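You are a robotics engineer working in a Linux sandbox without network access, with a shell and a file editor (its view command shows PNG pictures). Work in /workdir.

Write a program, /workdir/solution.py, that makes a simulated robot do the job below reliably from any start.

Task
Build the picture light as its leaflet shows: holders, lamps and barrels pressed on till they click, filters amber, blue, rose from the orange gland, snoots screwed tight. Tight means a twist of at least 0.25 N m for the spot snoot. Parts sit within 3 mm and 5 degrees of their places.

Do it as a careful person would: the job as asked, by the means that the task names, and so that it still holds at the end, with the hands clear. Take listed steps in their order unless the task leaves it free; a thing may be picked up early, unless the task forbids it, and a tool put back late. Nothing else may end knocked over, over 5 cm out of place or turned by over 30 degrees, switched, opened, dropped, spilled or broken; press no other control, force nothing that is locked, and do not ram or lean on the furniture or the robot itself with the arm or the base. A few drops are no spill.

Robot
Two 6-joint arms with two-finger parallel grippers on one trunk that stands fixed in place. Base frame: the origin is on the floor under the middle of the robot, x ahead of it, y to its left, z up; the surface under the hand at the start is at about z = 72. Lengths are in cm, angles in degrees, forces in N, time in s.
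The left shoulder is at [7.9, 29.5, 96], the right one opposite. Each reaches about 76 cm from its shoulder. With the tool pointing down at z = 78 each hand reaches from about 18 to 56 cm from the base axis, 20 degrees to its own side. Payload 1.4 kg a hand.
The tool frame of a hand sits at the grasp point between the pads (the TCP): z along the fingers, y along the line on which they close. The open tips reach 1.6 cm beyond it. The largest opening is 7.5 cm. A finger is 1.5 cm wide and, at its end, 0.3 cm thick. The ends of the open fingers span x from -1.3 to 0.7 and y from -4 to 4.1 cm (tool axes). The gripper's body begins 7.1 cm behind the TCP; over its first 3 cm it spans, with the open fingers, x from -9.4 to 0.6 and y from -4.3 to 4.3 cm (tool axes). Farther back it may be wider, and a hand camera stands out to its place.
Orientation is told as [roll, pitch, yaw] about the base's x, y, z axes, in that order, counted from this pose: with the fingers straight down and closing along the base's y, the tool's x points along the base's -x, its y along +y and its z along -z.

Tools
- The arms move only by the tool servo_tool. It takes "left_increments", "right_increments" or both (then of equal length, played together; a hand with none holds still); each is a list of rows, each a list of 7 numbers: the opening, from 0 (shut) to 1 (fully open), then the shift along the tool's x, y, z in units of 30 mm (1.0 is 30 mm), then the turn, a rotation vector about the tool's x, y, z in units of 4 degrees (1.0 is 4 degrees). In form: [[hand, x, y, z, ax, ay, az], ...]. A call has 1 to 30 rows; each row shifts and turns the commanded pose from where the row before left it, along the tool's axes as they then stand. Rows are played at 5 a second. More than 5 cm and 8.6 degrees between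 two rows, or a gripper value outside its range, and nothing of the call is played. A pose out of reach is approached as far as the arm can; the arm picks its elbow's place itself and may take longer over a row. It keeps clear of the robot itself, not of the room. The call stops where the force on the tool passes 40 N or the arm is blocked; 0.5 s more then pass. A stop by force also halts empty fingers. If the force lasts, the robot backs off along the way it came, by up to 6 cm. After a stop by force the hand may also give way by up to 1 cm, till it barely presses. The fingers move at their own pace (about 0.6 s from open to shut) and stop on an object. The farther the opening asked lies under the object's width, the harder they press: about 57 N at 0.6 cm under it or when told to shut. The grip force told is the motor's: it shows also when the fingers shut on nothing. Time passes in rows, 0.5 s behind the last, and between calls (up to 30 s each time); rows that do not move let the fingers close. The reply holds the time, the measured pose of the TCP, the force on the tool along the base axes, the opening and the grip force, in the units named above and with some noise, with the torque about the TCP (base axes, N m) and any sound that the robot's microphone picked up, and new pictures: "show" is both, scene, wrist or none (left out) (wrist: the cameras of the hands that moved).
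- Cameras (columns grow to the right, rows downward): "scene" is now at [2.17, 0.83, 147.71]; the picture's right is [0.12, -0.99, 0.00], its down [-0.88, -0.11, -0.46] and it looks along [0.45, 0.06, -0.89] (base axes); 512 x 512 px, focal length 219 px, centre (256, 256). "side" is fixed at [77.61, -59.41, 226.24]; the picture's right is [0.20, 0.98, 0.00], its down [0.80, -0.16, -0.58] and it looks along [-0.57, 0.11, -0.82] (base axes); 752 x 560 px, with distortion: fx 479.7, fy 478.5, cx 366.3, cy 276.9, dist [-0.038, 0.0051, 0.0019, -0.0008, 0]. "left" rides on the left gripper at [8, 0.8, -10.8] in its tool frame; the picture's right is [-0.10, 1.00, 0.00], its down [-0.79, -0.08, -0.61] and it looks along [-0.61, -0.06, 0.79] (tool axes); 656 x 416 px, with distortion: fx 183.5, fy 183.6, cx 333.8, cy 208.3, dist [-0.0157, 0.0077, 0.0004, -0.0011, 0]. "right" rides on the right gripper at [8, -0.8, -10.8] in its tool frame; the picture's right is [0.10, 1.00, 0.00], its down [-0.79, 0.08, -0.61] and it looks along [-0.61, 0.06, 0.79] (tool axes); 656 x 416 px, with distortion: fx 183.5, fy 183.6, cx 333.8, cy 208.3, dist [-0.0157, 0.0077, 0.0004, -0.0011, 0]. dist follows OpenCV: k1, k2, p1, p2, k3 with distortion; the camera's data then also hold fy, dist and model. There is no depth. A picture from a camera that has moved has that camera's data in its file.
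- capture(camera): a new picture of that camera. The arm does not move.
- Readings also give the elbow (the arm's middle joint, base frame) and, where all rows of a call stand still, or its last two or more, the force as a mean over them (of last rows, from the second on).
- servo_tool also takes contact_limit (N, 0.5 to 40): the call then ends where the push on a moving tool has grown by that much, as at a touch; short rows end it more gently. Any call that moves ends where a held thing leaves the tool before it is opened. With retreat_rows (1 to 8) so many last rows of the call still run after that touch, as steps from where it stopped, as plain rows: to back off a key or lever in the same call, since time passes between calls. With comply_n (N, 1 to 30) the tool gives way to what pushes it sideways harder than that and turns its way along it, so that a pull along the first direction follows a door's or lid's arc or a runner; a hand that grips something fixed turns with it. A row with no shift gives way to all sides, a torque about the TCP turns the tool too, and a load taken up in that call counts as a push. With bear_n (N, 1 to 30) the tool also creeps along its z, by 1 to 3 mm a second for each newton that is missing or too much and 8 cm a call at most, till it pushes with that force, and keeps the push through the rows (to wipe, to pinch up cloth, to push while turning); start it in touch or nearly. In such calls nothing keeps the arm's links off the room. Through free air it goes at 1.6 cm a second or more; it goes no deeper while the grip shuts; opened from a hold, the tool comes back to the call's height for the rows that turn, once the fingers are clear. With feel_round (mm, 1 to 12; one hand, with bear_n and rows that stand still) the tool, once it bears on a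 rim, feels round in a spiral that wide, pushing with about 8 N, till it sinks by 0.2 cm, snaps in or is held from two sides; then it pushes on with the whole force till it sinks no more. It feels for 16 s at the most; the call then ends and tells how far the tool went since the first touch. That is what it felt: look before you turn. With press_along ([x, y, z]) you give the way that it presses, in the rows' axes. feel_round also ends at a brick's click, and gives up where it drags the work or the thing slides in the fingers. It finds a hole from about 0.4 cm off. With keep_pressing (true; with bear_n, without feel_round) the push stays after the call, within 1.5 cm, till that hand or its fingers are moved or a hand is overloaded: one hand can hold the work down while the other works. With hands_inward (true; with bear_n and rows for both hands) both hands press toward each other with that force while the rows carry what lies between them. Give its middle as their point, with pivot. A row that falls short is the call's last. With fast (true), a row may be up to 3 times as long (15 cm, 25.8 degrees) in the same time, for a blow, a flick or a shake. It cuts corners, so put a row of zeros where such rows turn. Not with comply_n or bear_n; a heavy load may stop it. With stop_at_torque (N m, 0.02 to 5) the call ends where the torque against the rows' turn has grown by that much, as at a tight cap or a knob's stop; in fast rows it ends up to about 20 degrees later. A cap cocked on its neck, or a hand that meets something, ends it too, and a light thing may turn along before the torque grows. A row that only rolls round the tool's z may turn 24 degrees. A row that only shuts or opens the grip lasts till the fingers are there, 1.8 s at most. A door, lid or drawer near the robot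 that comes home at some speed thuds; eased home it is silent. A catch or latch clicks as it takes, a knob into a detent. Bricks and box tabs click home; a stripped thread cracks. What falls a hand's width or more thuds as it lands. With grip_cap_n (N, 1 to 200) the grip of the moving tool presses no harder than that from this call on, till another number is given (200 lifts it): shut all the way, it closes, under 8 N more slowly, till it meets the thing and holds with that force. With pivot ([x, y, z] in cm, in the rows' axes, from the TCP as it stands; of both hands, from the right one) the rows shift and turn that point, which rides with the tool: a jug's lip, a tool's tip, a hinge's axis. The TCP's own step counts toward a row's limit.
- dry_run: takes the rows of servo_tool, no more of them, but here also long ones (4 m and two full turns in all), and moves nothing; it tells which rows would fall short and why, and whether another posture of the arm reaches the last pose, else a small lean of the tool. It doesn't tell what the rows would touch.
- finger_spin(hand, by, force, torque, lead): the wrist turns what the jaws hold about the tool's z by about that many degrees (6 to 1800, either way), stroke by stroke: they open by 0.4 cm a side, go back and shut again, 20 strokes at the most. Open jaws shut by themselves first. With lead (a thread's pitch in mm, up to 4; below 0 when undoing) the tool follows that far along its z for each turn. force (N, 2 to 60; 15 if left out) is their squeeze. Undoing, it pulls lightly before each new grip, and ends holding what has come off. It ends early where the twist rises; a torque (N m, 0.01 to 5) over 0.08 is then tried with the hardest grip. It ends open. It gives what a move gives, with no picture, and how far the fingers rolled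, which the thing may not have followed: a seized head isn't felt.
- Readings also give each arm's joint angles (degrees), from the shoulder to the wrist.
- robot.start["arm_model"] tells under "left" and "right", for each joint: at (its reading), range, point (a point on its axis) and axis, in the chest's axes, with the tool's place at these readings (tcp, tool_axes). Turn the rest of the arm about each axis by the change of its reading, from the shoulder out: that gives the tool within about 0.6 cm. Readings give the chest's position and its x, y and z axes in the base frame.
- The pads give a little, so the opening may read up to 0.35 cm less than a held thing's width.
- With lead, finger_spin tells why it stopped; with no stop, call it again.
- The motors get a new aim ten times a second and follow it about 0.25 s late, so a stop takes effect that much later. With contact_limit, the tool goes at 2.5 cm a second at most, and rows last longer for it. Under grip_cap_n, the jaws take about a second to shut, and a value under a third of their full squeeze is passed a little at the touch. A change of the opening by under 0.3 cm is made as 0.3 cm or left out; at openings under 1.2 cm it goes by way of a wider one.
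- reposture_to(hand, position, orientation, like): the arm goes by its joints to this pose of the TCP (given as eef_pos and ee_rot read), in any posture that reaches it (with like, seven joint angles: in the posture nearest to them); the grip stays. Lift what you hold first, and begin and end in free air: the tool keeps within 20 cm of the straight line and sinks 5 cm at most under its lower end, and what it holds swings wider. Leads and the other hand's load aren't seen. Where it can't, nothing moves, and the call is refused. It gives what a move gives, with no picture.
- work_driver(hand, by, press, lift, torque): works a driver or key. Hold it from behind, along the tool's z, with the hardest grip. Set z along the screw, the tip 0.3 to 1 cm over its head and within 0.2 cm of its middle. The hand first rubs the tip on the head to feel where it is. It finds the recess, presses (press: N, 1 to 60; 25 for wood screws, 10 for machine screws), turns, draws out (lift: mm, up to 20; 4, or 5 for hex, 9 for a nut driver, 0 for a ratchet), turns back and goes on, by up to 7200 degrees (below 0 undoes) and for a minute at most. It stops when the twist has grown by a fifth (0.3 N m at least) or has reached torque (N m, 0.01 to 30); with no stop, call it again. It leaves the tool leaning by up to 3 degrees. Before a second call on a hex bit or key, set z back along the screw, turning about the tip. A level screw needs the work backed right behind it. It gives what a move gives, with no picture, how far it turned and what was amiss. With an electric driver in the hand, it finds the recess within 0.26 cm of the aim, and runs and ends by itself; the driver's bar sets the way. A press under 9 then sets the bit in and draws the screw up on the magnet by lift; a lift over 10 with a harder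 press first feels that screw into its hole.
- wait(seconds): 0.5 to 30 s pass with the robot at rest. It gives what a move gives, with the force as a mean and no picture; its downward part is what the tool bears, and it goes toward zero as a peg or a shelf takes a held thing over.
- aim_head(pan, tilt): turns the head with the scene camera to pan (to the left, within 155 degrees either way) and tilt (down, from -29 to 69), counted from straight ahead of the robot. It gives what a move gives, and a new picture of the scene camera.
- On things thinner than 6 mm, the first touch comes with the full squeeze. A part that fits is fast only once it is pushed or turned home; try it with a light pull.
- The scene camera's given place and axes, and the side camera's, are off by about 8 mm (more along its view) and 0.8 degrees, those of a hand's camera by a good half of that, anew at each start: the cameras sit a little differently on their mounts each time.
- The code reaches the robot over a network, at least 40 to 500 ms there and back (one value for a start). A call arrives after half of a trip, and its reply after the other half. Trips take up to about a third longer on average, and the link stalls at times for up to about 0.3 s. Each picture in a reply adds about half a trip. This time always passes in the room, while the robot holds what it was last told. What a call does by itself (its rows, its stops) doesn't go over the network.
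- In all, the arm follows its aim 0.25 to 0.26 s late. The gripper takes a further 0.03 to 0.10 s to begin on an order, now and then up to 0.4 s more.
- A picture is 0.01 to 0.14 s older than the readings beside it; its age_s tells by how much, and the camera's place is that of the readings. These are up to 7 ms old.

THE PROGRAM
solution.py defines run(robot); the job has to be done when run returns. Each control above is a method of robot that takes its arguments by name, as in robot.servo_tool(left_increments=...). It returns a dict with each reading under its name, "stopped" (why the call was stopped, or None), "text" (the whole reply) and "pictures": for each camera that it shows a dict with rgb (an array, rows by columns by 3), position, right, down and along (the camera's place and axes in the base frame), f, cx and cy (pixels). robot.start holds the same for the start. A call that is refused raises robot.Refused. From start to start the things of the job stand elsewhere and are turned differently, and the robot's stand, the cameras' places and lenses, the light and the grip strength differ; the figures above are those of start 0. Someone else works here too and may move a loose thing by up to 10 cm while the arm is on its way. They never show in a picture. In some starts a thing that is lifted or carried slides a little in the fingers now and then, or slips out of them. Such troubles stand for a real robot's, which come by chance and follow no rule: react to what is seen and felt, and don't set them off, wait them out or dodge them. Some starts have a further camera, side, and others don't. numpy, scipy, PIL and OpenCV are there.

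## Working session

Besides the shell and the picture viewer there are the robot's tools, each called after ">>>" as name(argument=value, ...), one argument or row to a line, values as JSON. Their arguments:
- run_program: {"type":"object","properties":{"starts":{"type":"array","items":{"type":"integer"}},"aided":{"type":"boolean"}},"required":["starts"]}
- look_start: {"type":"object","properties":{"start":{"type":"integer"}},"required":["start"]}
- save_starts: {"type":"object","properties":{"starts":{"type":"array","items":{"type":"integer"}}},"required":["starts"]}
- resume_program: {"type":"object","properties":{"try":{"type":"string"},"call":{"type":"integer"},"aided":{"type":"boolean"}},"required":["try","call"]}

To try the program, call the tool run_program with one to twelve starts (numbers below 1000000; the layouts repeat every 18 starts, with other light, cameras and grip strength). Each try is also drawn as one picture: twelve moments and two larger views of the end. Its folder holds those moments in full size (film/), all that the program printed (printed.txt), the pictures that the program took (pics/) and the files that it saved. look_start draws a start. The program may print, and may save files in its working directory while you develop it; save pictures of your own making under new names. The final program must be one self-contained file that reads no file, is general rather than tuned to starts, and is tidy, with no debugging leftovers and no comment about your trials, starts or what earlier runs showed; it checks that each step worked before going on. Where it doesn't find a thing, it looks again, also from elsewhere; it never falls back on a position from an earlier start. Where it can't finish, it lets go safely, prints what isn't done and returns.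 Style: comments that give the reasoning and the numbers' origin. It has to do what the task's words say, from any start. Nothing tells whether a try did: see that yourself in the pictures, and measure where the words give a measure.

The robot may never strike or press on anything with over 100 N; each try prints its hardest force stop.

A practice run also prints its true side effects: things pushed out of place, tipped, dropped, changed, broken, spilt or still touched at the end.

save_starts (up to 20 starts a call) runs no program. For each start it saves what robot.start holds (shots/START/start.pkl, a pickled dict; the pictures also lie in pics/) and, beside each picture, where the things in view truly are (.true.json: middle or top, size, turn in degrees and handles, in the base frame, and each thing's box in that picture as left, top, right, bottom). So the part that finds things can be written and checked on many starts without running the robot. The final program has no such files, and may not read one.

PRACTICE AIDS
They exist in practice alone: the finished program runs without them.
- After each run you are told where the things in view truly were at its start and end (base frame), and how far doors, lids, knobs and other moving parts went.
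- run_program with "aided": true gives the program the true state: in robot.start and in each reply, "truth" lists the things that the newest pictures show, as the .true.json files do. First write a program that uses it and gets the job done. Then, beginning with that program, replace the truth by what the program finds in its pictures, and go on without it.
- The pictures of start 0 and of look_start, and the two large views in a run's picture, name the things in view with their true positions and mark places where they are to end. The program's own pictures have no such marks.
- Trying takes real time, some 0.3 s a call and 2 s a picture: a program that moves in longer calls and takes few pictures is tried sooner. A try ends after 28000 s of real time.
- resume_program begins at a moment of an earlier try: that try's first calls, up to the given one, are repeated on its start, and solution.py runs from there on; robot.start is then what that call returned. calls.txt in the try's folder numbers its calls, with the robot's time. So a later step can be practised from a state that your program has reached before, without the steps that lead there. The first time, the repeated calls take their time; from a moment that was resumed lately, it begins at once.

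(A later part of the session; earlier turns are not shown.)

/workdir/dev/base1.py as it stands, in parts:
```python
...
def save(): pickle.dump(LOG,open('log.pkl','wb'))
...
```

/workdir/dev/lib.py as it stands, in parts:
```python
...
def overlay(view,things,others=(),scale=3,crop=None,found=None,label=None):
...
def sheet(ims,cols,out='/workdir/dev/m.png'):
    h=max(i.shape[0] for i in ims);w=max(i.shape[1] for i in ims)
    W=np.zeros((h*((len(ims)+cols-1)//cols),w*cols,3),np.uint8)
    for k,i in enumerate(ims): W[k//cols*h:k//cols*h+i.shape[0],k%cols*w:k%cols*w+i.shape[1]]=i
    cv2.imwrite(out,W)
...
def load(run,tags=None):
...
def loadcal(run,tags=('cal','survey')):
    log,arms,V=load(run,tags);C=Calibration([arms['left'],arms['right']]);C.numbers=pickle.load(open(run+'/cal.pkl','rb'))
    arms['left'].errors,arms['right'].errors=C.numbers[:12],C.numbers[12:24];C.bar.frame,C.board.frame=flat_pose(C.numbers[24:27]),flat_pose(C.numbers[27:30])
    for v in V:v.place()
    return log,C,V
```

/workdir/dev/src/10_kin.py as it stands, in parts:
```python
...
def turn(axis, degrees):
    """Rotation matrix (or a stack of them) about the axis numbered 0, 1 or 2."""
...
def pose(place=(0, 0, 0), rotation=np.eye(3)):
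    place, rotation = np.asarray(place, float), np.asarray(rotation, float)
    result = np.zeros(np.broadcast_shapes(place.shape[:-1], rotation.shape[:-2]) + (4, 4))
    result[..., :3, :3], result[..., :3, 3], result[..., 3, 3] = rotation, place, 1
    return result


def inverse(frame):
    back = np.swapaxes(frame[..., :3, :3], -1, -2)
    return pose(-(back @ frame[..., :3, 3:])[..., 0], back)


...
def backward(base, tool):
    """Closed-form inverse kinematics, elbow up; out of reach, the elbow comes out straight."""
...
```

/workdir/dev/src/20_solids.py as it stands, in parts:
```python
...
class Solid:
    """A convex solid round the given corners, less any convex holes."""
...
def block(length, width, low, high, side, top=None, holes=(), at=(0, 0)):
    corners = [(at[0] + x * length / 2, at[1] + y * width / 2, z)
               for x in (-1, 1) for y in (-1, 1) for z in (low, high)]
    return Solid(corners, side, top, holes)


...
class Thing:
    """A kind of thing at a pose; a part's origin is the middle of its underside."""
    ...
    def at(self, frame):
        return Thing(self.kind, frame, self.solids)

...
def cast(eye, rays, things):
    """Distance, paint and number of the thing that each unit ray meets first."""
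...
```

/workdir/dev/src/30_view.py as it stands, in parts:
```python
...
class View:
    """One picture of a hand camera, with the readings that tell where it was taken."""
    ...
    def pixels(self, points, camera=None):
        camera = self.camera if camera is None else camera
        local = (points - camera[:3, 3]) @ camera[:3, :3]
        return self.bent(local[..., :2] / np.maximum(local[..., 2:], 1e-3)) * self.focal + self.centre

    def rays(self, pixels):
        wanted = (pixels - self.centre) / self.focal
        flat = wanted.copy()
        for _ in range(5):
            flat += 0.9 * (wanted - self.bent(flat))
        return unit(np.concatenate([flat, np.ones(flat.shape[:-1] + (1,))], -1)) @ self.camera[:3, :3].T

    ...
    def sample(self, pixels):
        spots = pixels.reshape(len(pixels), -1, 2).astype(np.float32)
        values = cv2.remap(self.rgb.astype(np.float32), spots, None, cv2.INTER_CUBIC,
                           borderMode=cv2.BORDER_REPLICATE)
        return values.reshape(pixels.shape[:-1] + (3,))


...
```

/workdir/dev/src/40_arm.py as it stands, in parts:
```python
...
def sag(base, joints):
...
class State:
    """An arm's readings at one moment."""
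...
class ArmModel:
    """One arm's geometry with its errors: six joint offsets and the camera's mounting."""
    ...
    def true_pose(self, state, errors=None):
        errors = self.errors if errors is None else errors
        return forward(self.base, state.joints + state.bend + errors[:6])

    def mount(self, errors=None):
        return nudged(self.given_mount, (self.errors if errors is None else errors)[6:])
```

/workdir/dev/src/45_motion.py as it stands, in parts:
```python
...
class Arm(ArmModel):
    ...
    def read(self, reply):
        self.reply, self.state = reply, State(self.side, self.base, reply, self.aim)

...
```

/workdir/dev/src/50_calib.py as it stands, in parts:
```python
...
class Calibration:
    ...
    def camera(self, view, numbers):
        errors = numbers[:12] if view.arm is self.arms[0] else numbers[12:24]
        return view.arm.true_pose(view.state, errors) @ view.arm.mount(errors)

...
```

```bash
cd /workdir; cat > dev/t8.py <<'E'
exec(open('/workdir/dev/lib.py').read())
SAG=np.ones(6)
D=pickle.load(open('dev/free_all.pkl','rb'))
for d in (D[1],D[5]):
  log=pickle.load(open(d['run']+'/log.pkl','rb'))
  t=d['truth'];W=pose([*t['centre'][:2],73.2],turn(2,t['yaw']))@pose([.9,0,0])@inverse(d['bar'])
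  for s in('left','right'):
    v=[v for v in d['views'] if v[0]==s];base,M=d['arms'][s]
    for a in v:
        q=backward(base,W@a[3]@inverse(M));print(s[0],'%2d'%a[5],'dq',np.array2string(q-a[1],formatter={'all':lambda x:'%5.1f'%x}),'lag',np.array2string(a[2],formatter={'all':lambda x:'%5.1f'%x}),'tau',sag(base,a[1])[1:].round(1),log[a[5]]['rep']['pictures'][s]['age_s'],np.sqrt(np.trace(a[4][:3,:3])).round(2))
E
python3 dev/t8.py
```

```text
l  5 dq [ -0.0  -3.2  -0.3   3.7   1.7   1.7] lag [  0.0  -0.1  -0.3  -0.4  -0.4  -0.4] tau [5.1 5.  0.  0.  0. ] 0.087 0.25
l  6 dq [  0.7  -1.1  -0.5   1.4   0.8   0.8] lag [ -0.4   1.0  -1.4  -0.5   0.7  -1.0] tau [ 6.8  5.6  0.4 -0.   0. ] 0.098 0.2
l  7 dq [  0.9  -0.0  -2.1   1.8   1.8   0.2] lag [ -0.2   1.2  -1.6   1.0  -0.3  -0.4] tau [ 7.9  5.  -0.1  0.   0. ] 0.079 0.2
l  8 dq [ -0.8  -1.7  -1.1   3.5   1.7   1.3] lag [ -0.3  -1.5  -1.0  -0.5   0.5   1.4] tau [ 7.8  5.4  0.1  0.  -0. ] 0.1 0.23
l  9 dq [ -0.5  -2.4   1.9   0.9   1.4   0.8] lag [  0.5   1.1   0.9  -1.3  -0.7   0.7] tau [8.8 5.7 0.7 0.  0. ] 0.089 0.1
l 10 dq [ -0.5  -2.2   2.7  -0.9   1.7   1.6] lag [ -0.0   1.4  -1.5   1.7   0.5  -1.0] tau [12.3  5.6  0.3  0.  -0. ] 0.103 0.09
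l 11 dq [ -0.3  -2.6   4.4  -0.8   1.4   1.2] lag [  0.1   1.4   0.9  -1.6  -0.7  -1.0] tau [13.1  6.2  0.9  0.  -0. ] 0.084 0.23
l 12 dq [ -0.3  -1.7   2.4  -0.3   1.4   1.4] lag [  0.1  -0.9  -0.9   1.0   0.3  -1.0] tau [12.5  5.9  0.6  0.  -0. ] 0.074 0.2
l 13 dq [ -0.2  -1.2   0.1   0.9   1.7   1.0] lag [ -0.3  -1.5   0.2   0.9   0.6   0.8] tau [10.6  5.3  0.  -0.   0. ] 0.098 0.1
l 14 dq [ -0.2  -0.9  -0.6   1.6   1.3   1.0] lag [  0.4  -1.4   0.4  -0.3  -0.3  -1.1] tau [ 9.4  5.2  0.  -0.   0. ] 0.078 0.12
l 15 dq [ -0.4  -1.2   1.0   0.7   1.1   1.1] lag [  0.5   1.5  -1.3  -0.7  -0.7  -0.9] tau [12.2  5.8  0.5 -0.   0. ] 0.092 0.18
l 17 dq [ -0.6  -0.7  -1.4   2.1   1.5   1.3] lag [  0.1  -1.6   0.9   0.2  -0.5  -0.4] tau [10.   5.2  0.   0.  -0. ] 0.097 0.19
r 19 dq [  0.1   1.1  -3.3   5.8   0.7  -3.4] lag [  0.9  -2.1   1.6  -1.5  -0.6  -1.3] tau [ 5.4  5.  -0.  -0.   0. ] 0.083 0.25
r 20 dq [ -1.4   3.3  -3.9   4.4   1.8  -2.4] lag [  0.9   0.1   0.2  -1.6  -1.7   1.1] tau [ 6.9  5.6  0.4  0.  -0. ] 0.104 0.19
r 21 dq [ -2.5   3.3  -4.5   4.6   0.9  -1.1] lag [  0.7   0.6   0.2  -0.1  -0.8   0.4] tau [ 8.   5.  -0.1 -0.   0. ] 0.094 0.2
r 22 dq [ -2.6   1.9  -1.9   3.9   1.1   0.2] lag [  1.0  -2.0   0.7  -1.9  -1.6  -1.3] tau [ 7.9  5.4  0.1 -0.  -0. ] 0.095 0.17
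r 23 dq [ -2.2   2.1  -2.6   5.5   1.7  -0.4] lag [  0.3   0.5   2.1  -2.1  -0.6  -1.0] tau [ 8.9  5.7  0.7 -0.  -0. ] 0.085 0.1
r 24 dq [ -2.0   4.4  -7.0   6.3   0.9  -1.9] lag [  0.9   0.6   0.7   0.1  -1.7   0.7] tau [11.3  5.3  0.  -0.   0. ] 0.089 0.09
r 25 dq [ -1.5   5.8 -10.2   9.2   1.3  -1.7] lag [  0.4   0.4   0.7  -2.4  -0.5   1.0] tau [12.8  5.9  0.6 -0.   0. ] 0.079 0.12
r 26 dq [ -1.4   5.4  -8.9   7.8   1.5  -2.2] lag [  0.5  -2.9   2.4  -0.3  -1.2   1.0] tau [12.5  5.8  0.5 -0.   0. ] 0.093 0.12
r 27 dq [ -1.6   3.6  -5.2   5.3   1.2  -1.8] lag [  0.8  -2.2   1.7  -0.5  -1.5  -0.6] tau [ 9.6  5.2 -0.  -0.   0. ] 0.074 0.11
r 28 dq [ -0.4   3.9  -6.0   5.8   1.6  -3.0] lag [  0.2  -0.1   0.0  -1.1  -1.2   1.1] tau [ 9.9  5.2  0.  -0.   0. ] 0.077 0.12
r 29 dq [ -0.8   4.6  -7.7   7.1   1.6  -2.4] lag [  0.8   0.1   0.3  -1.8  -1.3  -0.2] tau [12.5  5.8  0.5 -0.  -0. ] 0.101 0.21
r 31 dq [  0.2   4.2  -7.4   6.5   1.4  -3.4] lag [ -0.1  -2.5   0.5   0.8   0.4   0.7] tau [11.7  5.3 -0.  -0.  -0. ] 0.083 0.19
l  5 dq [  0.4  -3.9   3.2  -2.9  -0.2   4.6] lag [  0.6  -1.7   1.5  -1.1   0.1  -0.9] tau [ 5.3  5.   0.  -0.   0. ] 0.089 0.23
l  6 dq [ -0.8  -1.9   3.2  -4.9  -0.2   5.6] lag [ -0.4   0.9  -0.7  -1.4   0.7  -0.8] tau [ 6.8  5.6  0.4 -0.  -0. ] 0.114 0.21
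l  7 dq [ -1.6  -2.0   3.9  -5.7  -0.3   5.8] lag [ -0.0   1.0  -0.9   0.9  -0.3  -0.3] tau [ 7.9  5.  -0.1  0.  -0. ] 0.099 0.19
l  8 dq [ -1.6  -3.5   5.2  -5.8   0.2   5.2] lag [ -0.2  -1.4  -0.4  -1.5   0.5   1.0] tau [7.8 5.4 0.1 0.  0. ] 0.089 0.21
l  9 dq [ -0.4  -1.6   2.3  -3.4   0.3   3.9] lag [  0.0   1.2   0.2  -0.9  -0.5   1.1] tau [8.7 5.7 0.7 0.  0. ] 0.106 0.13
l 10 dq [ -0.5  -2.3   4.9  -6.5   0.4   5.2] lag [ -0.3   1.0  -0.6   1.2   0.7  -0.7] tau [12.3  5.7  0.4  0.  -0. ] 0.09 0.1
l 13 dq [ -0.2  -2.3   5.3  -6.5  -0.1   4.5] lag [ -0.3  -2.0   0.8   1.2   0.5   0.8] tau [11.4  5.3  0.  -0.  -0. ] 0.111 0.09
l 14 dq [  0.1  -2.0   4.2  -5.8  -0.4   4.5] lag [ -0.1  -0.9  -0.6  -0.1  -0.3  -0.7] tau [10.3  5.2  0.  -0.   0. ] 0.086 0.1
l 15 dq [ -0.0  -2.4   4.8  -5.3  -0.5   4.0] lag [  0.4   2.3  -2.4  -1.0  -0.5  -0.5] tau [12.5  5.9  0.6  0.   0. ] 0.104 0.27
l 17 dq [  0.3  -1.9   3.9  -5.5  -0.4   3.7] lag [  0.7  -0.9  -0.7   1.7  -0.5  -0.8] tau [11.1  5.3  0.   0.   0. ] 0.085 0.17
r 19 dq [  1.6   1.7  -2.3   2.7  -0.8  -1.6] lag [ -0.2  -1.0   1.1  -1.2   0.5  -0.9] tau [ 5.2  5.   0.  -0.   0. ] 0.09 0.26
r 20 dq [  0.6   2.1  -2.6   2.7  -0.7  -1.1] lag [  0.4   0.8  -0.7  -0.9  -0.6   0.9] tau [ 6.8  5.6  0.4  0.  -0. ] 0.104 0.18
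r 21 dq [  0.1   1.8  -2.9   3.0  -1.7  -0.2] lag [ -0.2   1.1  -1.2   1.0   0.3   0.7] tau [ 7.9  5.  -0.1 -0.  -0. ] 0.089 0.26
r 22 dq [  0.4   1.7  -3.5   3.9  -1.4   0.1] lag [  0.3  -0.9  -1.6  -0.4  -0.8  -1.2] tau [ 7.7  5.4  0.1 -0.  -0. ] 0.079 0.24
r 23 dq [ -0.6   1.7  -3.4   4.3  -1.0   1.0] lag [ -0.3   1.0   0.8  -1.4   0.8  -0.9] tau [ 8.8  5.7  0.7 -0.   0. ] 0.086 0.11
r 24 dq [ -0.0   4.5  -8.3   5.7  -1.6  -0.0] lag [  0.1   1.5  -1.4   0.8  -0.9   0.5] tau [12.   5.4  0.1 -0.  -0. ] 0.093 0.09
r 25 dq [  0.3   4.4  -8.7   7.2  -1.3  -0.3] lag [ -0.1   1.4   0.8  -1.7   0.6   0.7] tau [12.9  6.1  0.8 -0.   0. ] 0.11 0.19
r 26 dq [  0.5   5.0  -9.2   6.3  -1.1  -0.9] lag [  0.3   1.2  -0.2   0.3  -0.7   0.6] tau [12.8  5.9  0.6 -0.  -0. ] 0.096 0.2
r 27 dq [  0.3   3.5  -5.8   4.2  -1.0  -0.4] lag [  0.1  -0.9  -0.6   1.5  -0.7  -0.4] tau [10.6  5.3  0.  -0.  -0. ] 0.081 0.1
r 28 dq [  1.1   3.3  -5.3   4.0  -0.6  -1.6] lag [ -0.1   0.1  -0.9   0.4  -0.2   0.9] tau [10.6  5.3  0.   0.  -0. ] 0.099 0.12
r 29 dq [  0.8   4.5  -7.9   6.2  -0.8  -0.9] lag [  0.1   1.5  -1.1  -1.3  -0.1  -0.3] tau [12.6  6.   0.7  0.   0. ] 0.108 0.21
r 31 dq [  1.7   4.2  -7.3   5.2  -0.7  -1.7] lag [ -0.2  -0.8  -3.1   2.2   0.6   0.6] tau [11.9  5.4  0.1 -0.   0. ] 0.079 0.18
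```

```bash
cd /workdir; cat > dev/t9.py <<'E'
exec(open('/workdir/dev/lib.py').read())
for run in sorted(glob.glob('runs/010_start*')):
    log=pickle.load(open(run+'/log.pkl','rb'))
    for s,k in(('left',1),('right',2)):
        a=ArmModel(s,log[0]['rep']);q=[State(s,a.base,log[i]['rep'],None).joints for i in (0,k-1,k)]
        L=np.array([State(s,a.base,e['rep'],e['aim'][s]).lag for e in log if e['tag'] and s+'_increments' in e['kw']])
        print(run[-2:],s[0],log[0]['rep'][s+'_ee_rot'],q[1]-q[0],q[2]-q[1],'lag mid',(L.max(0)+L.min(0))/2,'half',(L.max(0)-L.min(0))/2)
print(log[1]['rep']['text'][:300]);print(log[0]['rep']['text'][:1500])
E
python3 dev/t9.py
```

```text
18 l [0.4, -0.3, -0.3] [0. 0. 0. 0. 0. 0.] [ 0.   -0.07  0.06 -0.08  0.04 -0.  ] lag mid [ 0.04 -0.02 -0.04 -0.31 -0.03  0.06] half [0.7  1.37 1.29 1.15 0.69 1.08]
18 r [-0.3, -0.7, 0.7] [0. 0. 0. 0. 0. 0.] [0. 0. 0. 0. 0. 0.] lag mid [-0.03 -0.09 -0.02 -0.45  0.1   0.06] half [0.49 1.41 1.23 1.3  0.77 1.33]
19 l [-0.7, 0.2, -0.4] [0. 0. 0. 0. 0. 0.] [ 0.1  -0.06  0.07 -0.05 -0.09 -0.  ] lag mid [-0.04  0.24 -0.53 -0.12  0.03 -0.04] half [0.37 1.68 1.73 1.48 0.92 1.35]
19 r [0.7, 0.3, 0.6] [ 0.04  0.01 -0.04  0.03  0.    0.06] [0. 0. 0. 0. 0. 0.] lag mid [ 0.02  0.25 -0.71  0.24  0.09 -0.02] half [0.33 1.85 1.56 1.36 0.89 1.28]
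20 l [0.2, -0.6, -0.6] [0. 0. 0. 0. 0. 0.] [ 0.03 -0.02  0.03 -0.01 -0.   -0.03] lag mid [ 0.04  0.28 -0.78  0.06 -0.01  0.17] half [0.47 1.92 1.71 1.62 0.7  1.24]
20 r [0.7, -0.1, 0.2] [-0.04  0.02 -0.02  0.   -0.   -0.06] [0. 0. 0. 0. 0. 0.] lag mid [ 0.45 -1.15  1.22 -0.81 -0.67 -0.12] half [0.55 1.76 1.17 1.57 1.03 1.2 ]
21 l [-0.6, 0.0, -0.2] [0. 0. 0. 0. 0. 0.] [ 0.02 -0.1   0.11 -0.1   0.03 -0.02] lag mid [ 0.15 -0.26  0.23 -0.26 -0.06 -0.29] half [0.56 1.66 1.51 1.51 0.77 1.04]
21 r [-0.8, -0.3, -0.6] [ 0.07 -0.02  0.03 -0.06 -0.09 -0.07] [0. 0. 0. 0. 0. 0.] lag mid [ 0.09 -0.12 -0.19  0.16  0.04 -0.08] half [0.47 1.99 1.78 1.47 0.78 1.06]
22 l [0.4, -0.6, -0.5] [0. 0. 0. 0. 0. 0.] [ 0.07 -0.    0.    0.    0.    0.03] lag mid [-0.07  0.13 -0.73 -0.01  0.09  0.11] half [0.43 1.7  1.44 1.36 0.91 1.17]
22 r [0.8, 0.3, 0.7] [ 0.05  0.03 -0.06  0.03 -0.   -0.05] [-0.01 -0.02  0.02 -0.    0.    0.01] lag mid [ 0.06 -0.23  0.15 -0.08 -0.02 -0.07] half [0.35 1.67 1.4  1.24 0.76 1.21]
23 l [0.5, -0.5, -0.3] [0. 0. 0. 0. 0. 0.] [ 0.03 -0.1   0.11 -0.1   0.05 -0.03] lag mid [ 0.14 -0.06 -0.13 -0.16 -0.04  0.1 ] half [0.5  1.43 1.48 1.29 0.94 1.3 ]
23 r [0.6, -0.2, 0.3] [-0.01  0.04 -0.05  0.01  0.    0.01] [0. 0. 0. 0. 0. 0.] lag mid [ 0.11 -0.33  0.24 -0.46  0.06 -0.17] half [0.61 1.79 1.57 1.61 0.79 1.26]
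24 l [-0.8, -0.5, -0.3] [0. 0. 0. 0. 0. 0.] [ 0.05 -0.02  0.03 -0.01 -0.   -0.05] lag mid [ 0.16  0.28 -0.67 -0.25 -0.01  0.11] half [0.53 2.24 2.2  1.96 0.73 1.04]
24 r [0.7, 0.0, 0.5] [ 0.03  0.02 -0.03  0.01 -0.   -0.03] [ 0.01  0.01 -0.01  0.   -0.   -0.01] lag mid [ 0.08  0.25 -1.    0.23 -0.07 -0.14] half [0.34 1.28 2.11 1.92 0.87 1.06]
25 l [0.4, -0.5, -0.4] [0. 0. 0. 0. 0. 0.] [ 0.03 -0.    0.    0.02  0.1   0.07] lag mid [ 0.    0.29 -0.71  0.06 -0.1   0.12] half [0.55 2.08 1.78 1.56 0.84 1.17]
25 r [-0.5, 0.0, -0.6] [ 0.09  0.09 -0.08  0.08 -0.05  0.01] [0. 0. 0. 0. 0. 0.] lag mid [ 0.01 -0.2  -0.29 -0.4  -0.05 -0.08] half [0.49 1.88 1.82 1.79 0.72 1.3 ]
26 l [0.6, -0.1, -0.3] [0. 0. 0. 0. 0. 0.] [ 0.06 -0.1   0.08 -0.08  0.01 -0.06] lag mid [ 0.12  0.32 -0.88  0.29  0.01 -0.08] half [0.49 1.84 2.14 1.39 0.73 1.3 ]
26 r [-0.3, 1.2, -0.5] [ 0.06  0.02 -0.03  0.   -0.    0.04] [0. 0. 0. 0. 0. 0.] lag mid [-0.15 -0.12  0.08 -0.14  0.16 -0.1 ] half [1.25 1.73 1.27 1.5  0.8  1.71]
time_s: 0.8
left_eef_pos: [28.95, 27.09, 95.38]
left_ee_rot: [0.6, -0.2, -0.3]
left_contact_force: [-0.2, 0.1, 0.5]
left_torque: [-0.04, 0.01, -0.02]
left_width: 7.5
left_grip_force: 0.1
left_joint angles: [6.5, 0.9, 0.0, 109.6, 69.4, 90.6, 6.2]
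left_elbow: [8.4, 29.71, 122.4]
right_eef_pos: [30.41,
time_s: 0.0
left_eef_pos: [28.95, 27.06, 95.38]
left_ee_rot: [0.6, -0.1, -0.3]
left_contact_force: [-0.2, 0.4, 0.2]
left_torque: [0.01, -0.02, -0.04]
left_width: 7.5
left_grip_force: 0.0
left_joint angles: [6.5, 0.9, 0.0, 109.6, 69.4, 90.6, 6.3]
left_elbow: [8.4, 29.71, 122.4]
right_eef_pos: [30.39, -38.47, 95.26]
right_ee_rot: [-0.3, 1.2, -0.5]
right_contact_force: [-0.2, -0.1, -0.4]
right_torque: [0.02, 0.01, -0.04]
right_width: 7.5
right_grip_force: 0.1
right_joint angles: [-16.1, 7.5, 0.0, 103.1, 70.5, 90.6, -15.6]
right_elbow: [11.19, -31.51, 122.19]
chest position: [0.01, 0.0, 96.01]
chest axes: [[1.0, -0.0004, 0.0], [0.0004, 1.0, 0.0], [0.0, 0.0, 1.0]]
```

```bash
cd /workdir; cat >> dev/lib.py <<'E'
def loadfree(run):
    """views with freely fitted cameras, in a frame whose origin is under the board's middle"""
    log,C,V=loadcal(run);d=pickle.load(open(run+'/free.pkl','rb'));W=pose([0,0,73.2],turn(2,-90))@inverse(d['board'])
    for v,f in zip(V,d['views']):
        v.camera=W@f[2];v.tool=v.camera@inverse(v.arm.mount());v.hand=v.hand.at(v.tool);v.q=f[4];v.cov=f[3]
    return log,V,W,Thing('bar',W@d['bar']),Thing('board',W@d['board'])
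E
cat > dev/t10.py <<'E'
exec(open('/workdir/dev/lib.py').read())
sift=cv2.SIFT_create(contrastThreshold=.01);P=[]
for run in sorted(glob.glob('runs/010_start*')):
    if run.endswith('19'):continue
    log,V,W,bar,board=loadfree(run);V=[v for v in V if v.q>.6 and np.sqrt(np.trace(v.cov[:3,:3]))<.3];del log
    for v in V:
        g=cv2.resize(cv2.cvtColor(v.rgb,cv2.COLOR_RGB2GRAY),None,fx=2,fy=2,interpolation=cv2.INTER_CUBIC);k,v.des=sift.detectAndCompute(g,None);v.px=(np.array([a.pt for a in k])+.5)/2-.5;v.ray=v.rays(v.px)
        ok=np.isinf(cast(v.eye,v.ray,[v.hand])[0]);v.px,v.ray,v.des=v.px[ok],v.ray[ok],v.des[ok]
    for i,a in enumerate(V):
        for b in V[:i]:
            base=b.eye-a.eye
            if not 5<np.linalg.norm(base)<30: continue
            m=[x for x,y in cv2.BFMatcher().knnMatch(a.des,b.des,2) if x.distance<.75*y.distance]
            if not m: continue
            ia,ib=np.array([(x.queryIdx,x.trainIdx) for x in m]).T;u,w=a.ray[ia],b.ray[ib];n=np.cross(u,w);nn=(n*n).sum(1)
            s=(np.cross(base,w)*n).sum(1)/nn;t=(np.cross(base,u)*n).sum(1)/nn;gap=abs(n@base)/np.sqrt(nn)
            ok=(gap<.004*s)&(s>4)&(t>4)&(nn>.03)&(s<70)
            P.append(np.c_[a.eye+u*s[:,None],a.sample(a.px[ia]),np.full(len(s),int(run[-2:]))][ok])
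P=np.concatenate(P);np.save('dev/cloud.npy',P);print(len(P))
E
python3 dev/t10.py; cat > dev/t11.py <<'E'
import numpy as np,cv2
P=np.load('dev/cloud.npy');P=P[(P[:,2]>70)&(P[:,2]<125)&(abs(P[:,1])<85)&(P[:,0]>-40)&(P[:,0]<50)]
S=10;top=np.full((90*S,170*S,3),255,np.uint8);fr=np.full((55*S,170*S,3),255,np.uint8)
for k in range(-80,81,10):
    for im in(top,fr): cv2.line(im,((85-k)*S,0),((85-k)*S,2000),(220,220,220));cv2.putText(im,str(k),((85-k)*S,12),0,.4,0)
for k in range(-40,50,10): cv2.line(top,(0,(50-k)*S),(2000,(50-k)*S),(220,220,220));cv2.putText(top,str(k),(0,(50-k)*S),0,.4,0)
for k in range(70,125,5): cv2.line(fr,(0,(125-k)*S),(2000,(125-k)*S),(220,220,220));cv2.putText(fr,str(k),(0,(125-k)*S),0,.4,0)
J=lambda t:tuple(int(c) for c in cv2.applyColorMap(np.uint8([[np.clip(t,0,1)*255]]),cv2.COLORMAP_JET)[0,0])
for p in P[np.argsort(P[:,2])]:
    cv2.circle(top,(int((85-p[1])*S),int((50-p[0])*S)),1,J((p[2]-72)/25),-1);cv2.circle(fr,(int((85-p[1])*S),int((125-p[2])*S)),1,J((p[0]+30)/70),-1)
cv2.imwrite('dev/m.png',np.vstack([top,fr]))
for y0,y1 in((-38,-5),(5,38)):
    Q=P[(P[:,0]>18)&(P[:,1]>y0)&(P[:,1]<y1)&(P[:,2]>73)];w=np.ones(len(Q))
    for i in range(20):
        A=np.c_[np.ones(len(Q)),Q[:,1],Q[:,2]-72];c=np.linalg.lstsq(A*w[:,None],Q[:,0]*w,rcond=None)[0];w=1/(1+((A@c-Q[:,0])/.5)**2)
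    print(c,[(int(r),np.median((A@c-Q[:,0])[Q[:,6]==r]).round(2)) for r in np.unique(Q[:,6])])
E
python3 dev/t11.py
```

```text
35604
[20.80524071  0.03571389  0.60375876] [(18, np.float64(0.31)), (20, np.float64(-0.43)), (21, np.float64(-0.8)), (22, np.float64(-0.16)), (23, np.float64(-1.5)), (24, np.float64(-0.27)), (25, np.float64(1.22)), (26, np.float64(1.99))]
[ 1.96817648e+01 -1.85493775e-02  6.00557204e-01] [(18, np.float64(-0.65)), (20, np.float64(-0.15)), (21, np.float64(0.31)), (22, np.float64(-0.04)), (23, np.float64(-0.11)), (24, np.float64(-2.53)), (25, np.float64(1.02)), (26, np.float64(0.95))]
```

View /workdir/dev/m.png

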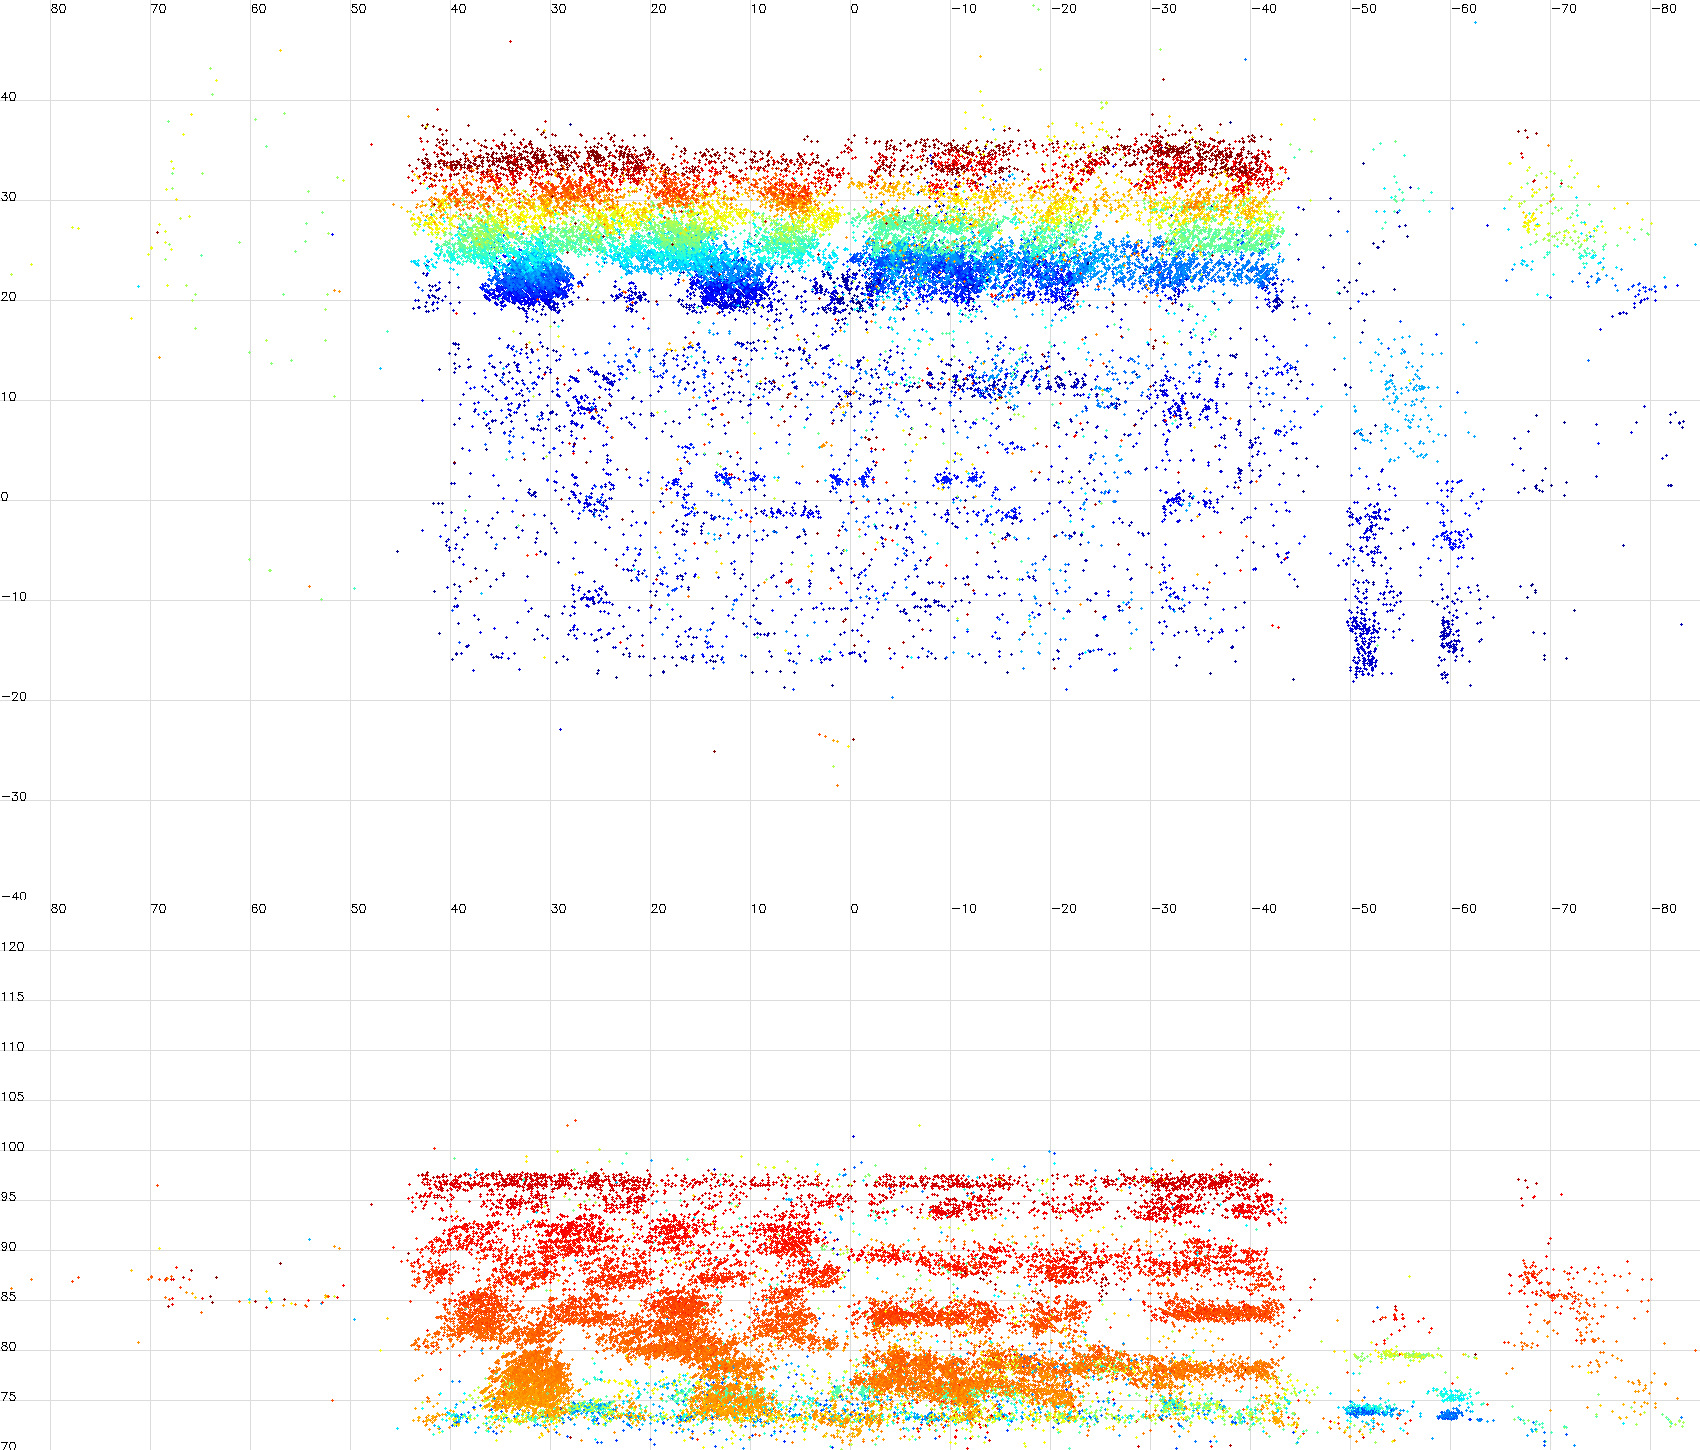

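```bash
cd /workdir; cat > dev/t12.py <<'E'
exec(open('/workdir/dev/lib.py').read())
ims=[]
def line(im,v,a,b,c,s=1):
    P=np.linspace(a,b,60);ok=((P-v.eye)@v.camera[:3,2])>1
    for p in v.pixels(P[ok]):
        if abs(p).max()<2000: cv2.circle(im,tuple(int(x) for x in p*s),1,c,-1)
for run,ks in (('runs/010_start20',(0,9,12)),('runs/010_start21',(0,9,12)),('runs/010_start18',(0,9,12)),('runs/010_start26',(0,9,12))):
    log,V,W,bar,board=loadfree(run);print(run,inverse(W)[:2,3],[V[k].eye for k in ks])
    for k in ks:
        v=V[k];im=v.rgb[...,::-1].copy()
        line(im,v,(-40,50,85),(30,50,85),(0,255,0));line(im,v,(-40,45,72),(30,45,72),(255,0,0))
        for x in(-30,-20,-10,0): line(im,v,(x,50,85),(x,50,100),(0,0,255))
        ims.append(im[::-1,::-1])
sheet(ims,3)
E
python3 dev/t12.py
```

```text
runs/010_start20 [45.55 -3.3 ] [array([-29.9 ,  34.62, 102.28]), array([-15.42,  30.89, 100.79]), array([-15.73,  43.35, 101.38])]
runs/010_start21 [47.3   0.56] [array([-28.77,  31.65, 101.29]), array([-13.74,  30.77,  99.38]), array([-13.59,  43.15,  99.83])]
runs/010_start18 [32.56  5.06] [array([-12.6 ,  28.62, 100.58]), array([-13.41,  31.98,  99.37]), array([-13.13,  44.42,  99.89])]
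runs/010_start26 [32.58  9.98] [array([-13.83,  23.69, 101.18]), array([-13.93,  31.86, 100.37]), array([-14.12,  44.27, 100.4 ])]
```

View /workdir/dev/m.png

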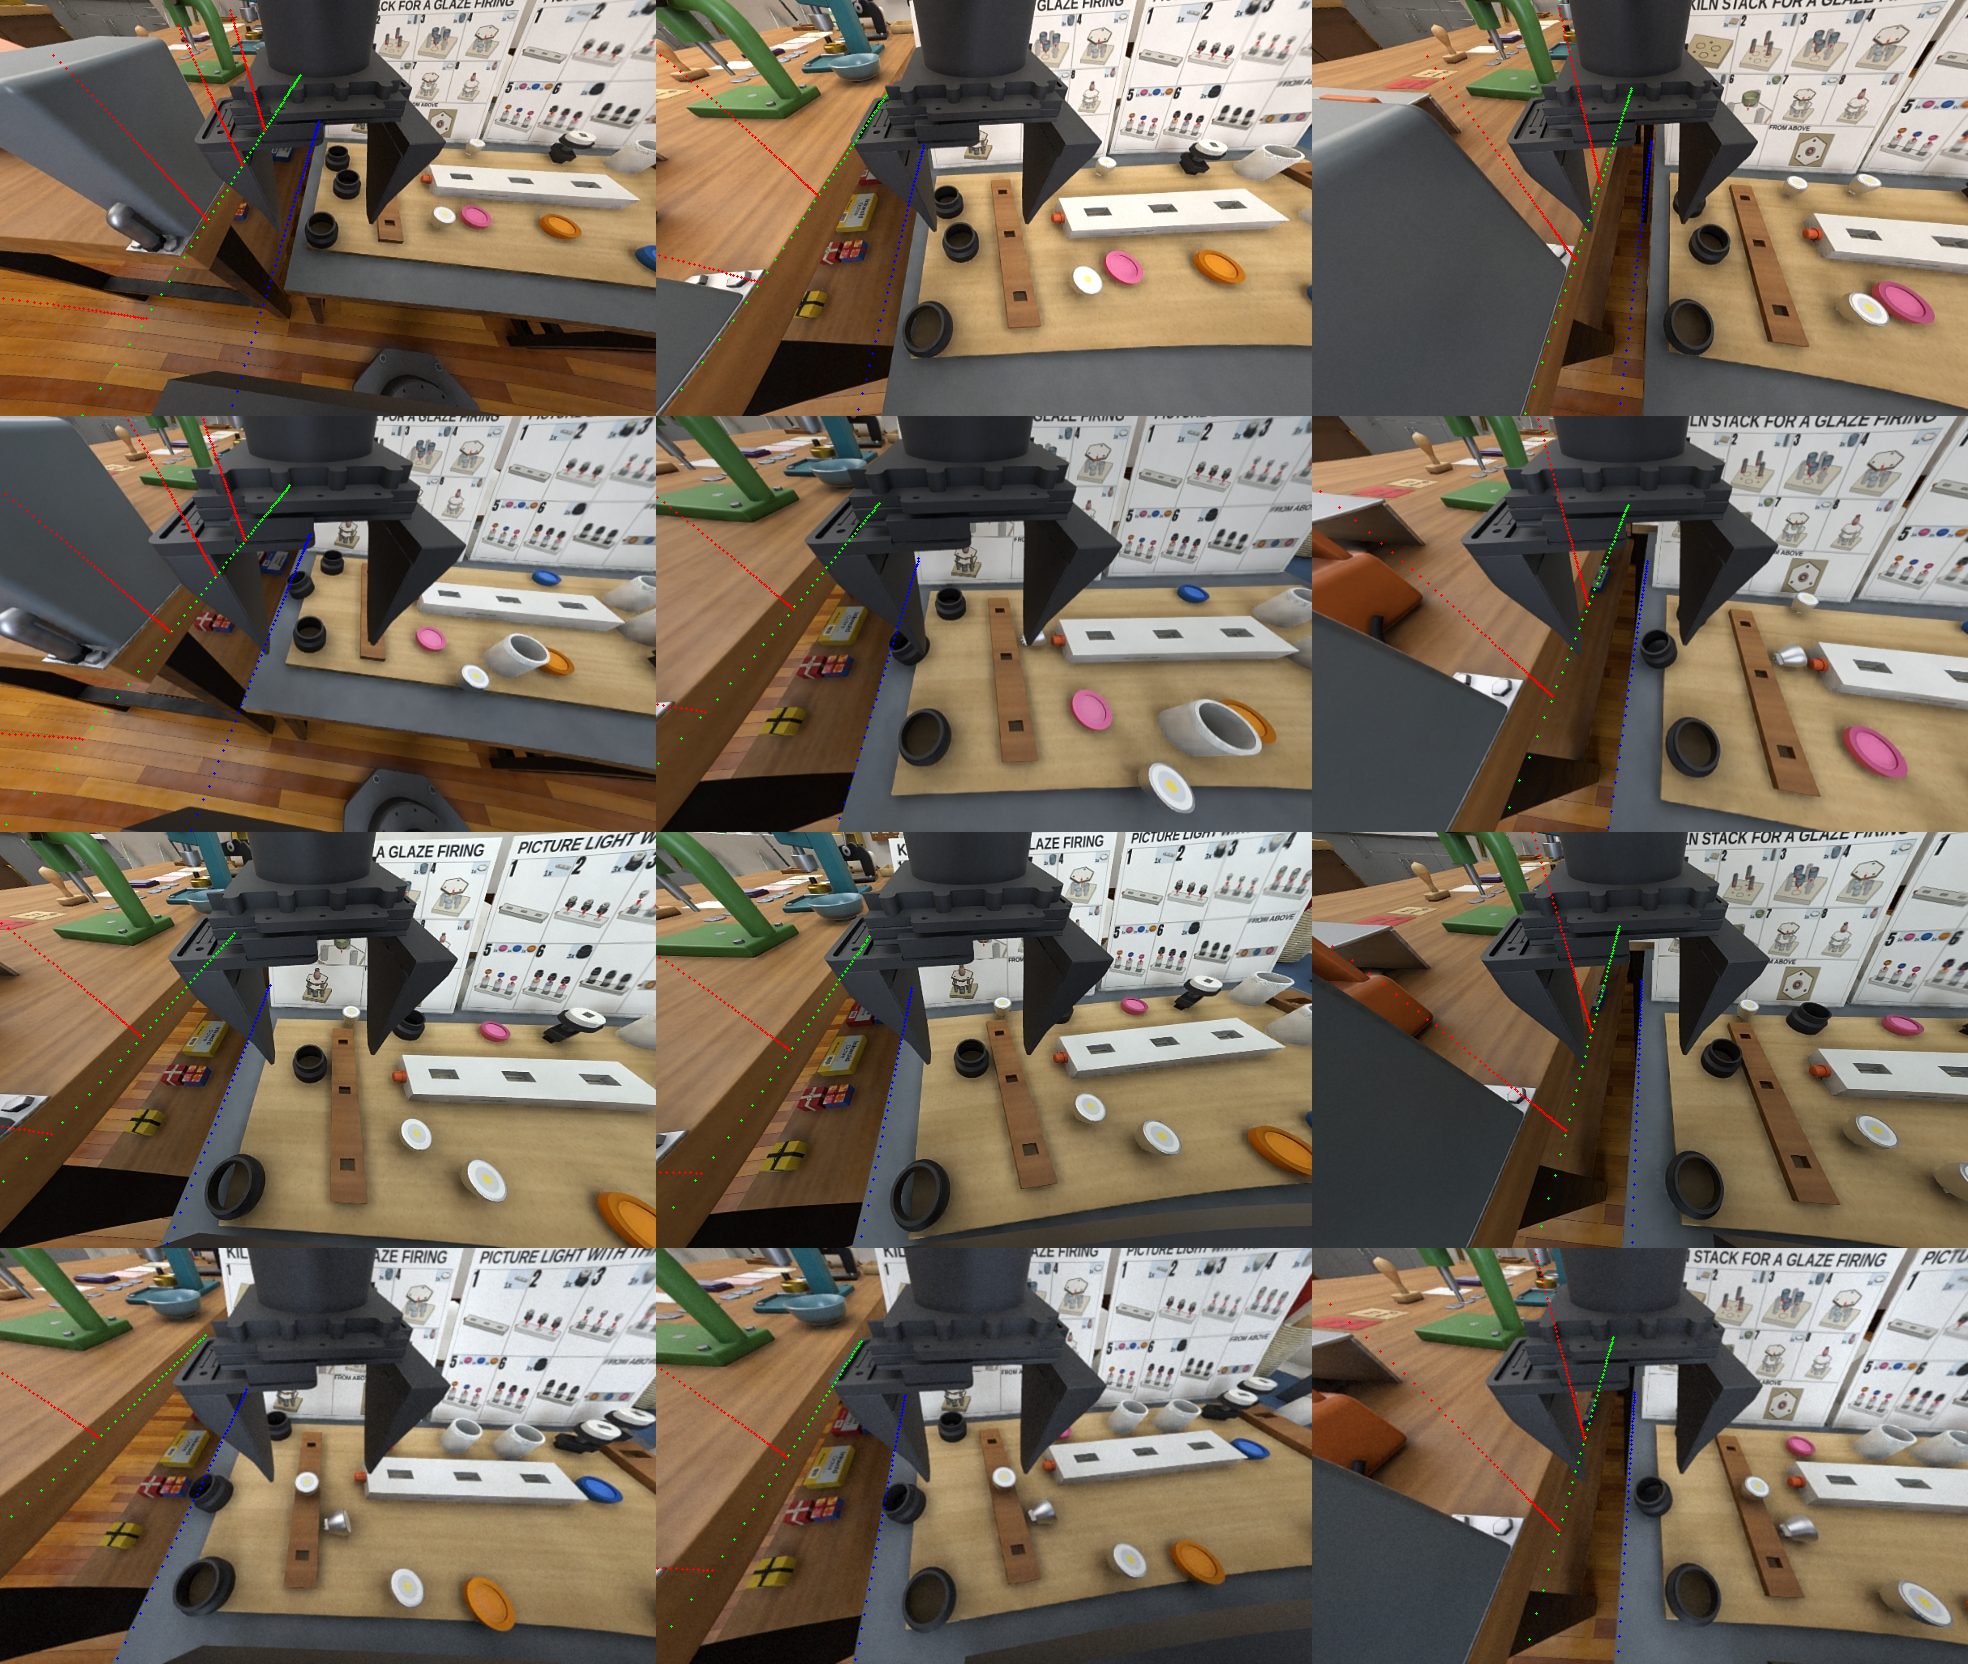

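```bash
cd /workdir
cat >> dev/lib.py <<'E'
def load8(tags,run='runs/008_start0'):
    log=pickle.load(open(run+'/log.pkl','rb'));x=pickle.load(open('/workdir/dev/geo1.pkl','rb'))
    arms={s:ArmModel(s,log[0]['rep']) for s in('left','right')};arms['left'].errors=x[:12];arms['right'].errors=x[12:24];V=[]
    for i,e in enumerate(log):
        if e.get('tag') in tags:
            for side,c in e['rep'].get('pictures',{}).items():
                st={s:State(s,arms[s].base,e['rep'],pose(*e['cmd'][s][:2])) for s in arms}
                v=View(arms[side],c,st[side]);o='left' if side=='right' else 'right';v.i=i;v.entry=e;v.other=arms[o].true_pose(st[o]);v.ostate=st[o];v.oarm=arms[o];V.append(v)
    return log,arms,V
E
cat > dev/src/27_hand.py <<'E'

def hand_solids(width):
    finger = [(0.7, 0, 1.6), (-1.3, 0, 1.6), (0.7, 0.35, 1.6), (-1.3, 0.35, 1.6),
              (0.7, 0, -7), (0.7, 2.0, -6), (-8, 0, -7), (-8, 2.0, -7)]
    return [*(Solid([(x, side * (width / 2 + y), z) for x, y, z in finger], HAND) for side in (-1, 1)),
            block(10, 8.6, -10.1, -7.1, HAND, at=(-4.4, 0)), block(6, 6, -20, -10, HAND, at=(-4.4, 0)),
            block(2.6, 2.6, -13, -10.2, HAND, at=(8.6, 0))]
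E
cat > dev/t13.py <<'E'
exec(open('/workdir/dev/lib.py').read())
log,arms,V=load8(['hand','barrel'])
ims=[]
for v in V:
    if v.i in(164,168,172,47):
        print(v.i,v.ostate.width,(inverse(v.other)@v.camera)[:3,3])
        im=overlay(v,[Thing('hand',v.other,hand_solids(v.ostate.width))],scale=3,crop=(100,0,556,300));im=np.clip(255*(im/255.)**.6,0,255).astype(np.uint8);ims.append(im[::-1,::-1])
sheet(ims,2)
E
python3 dev/t13.py
```

```text
47 0.0 [-5.83  7.5   1.58]
164 7.5 [  9.46  32.99 -14.98]
168 7.5 [-32.86   9.36 -15.5 ]
172 7.5 [-21.87 -25.85 -15.36]
```

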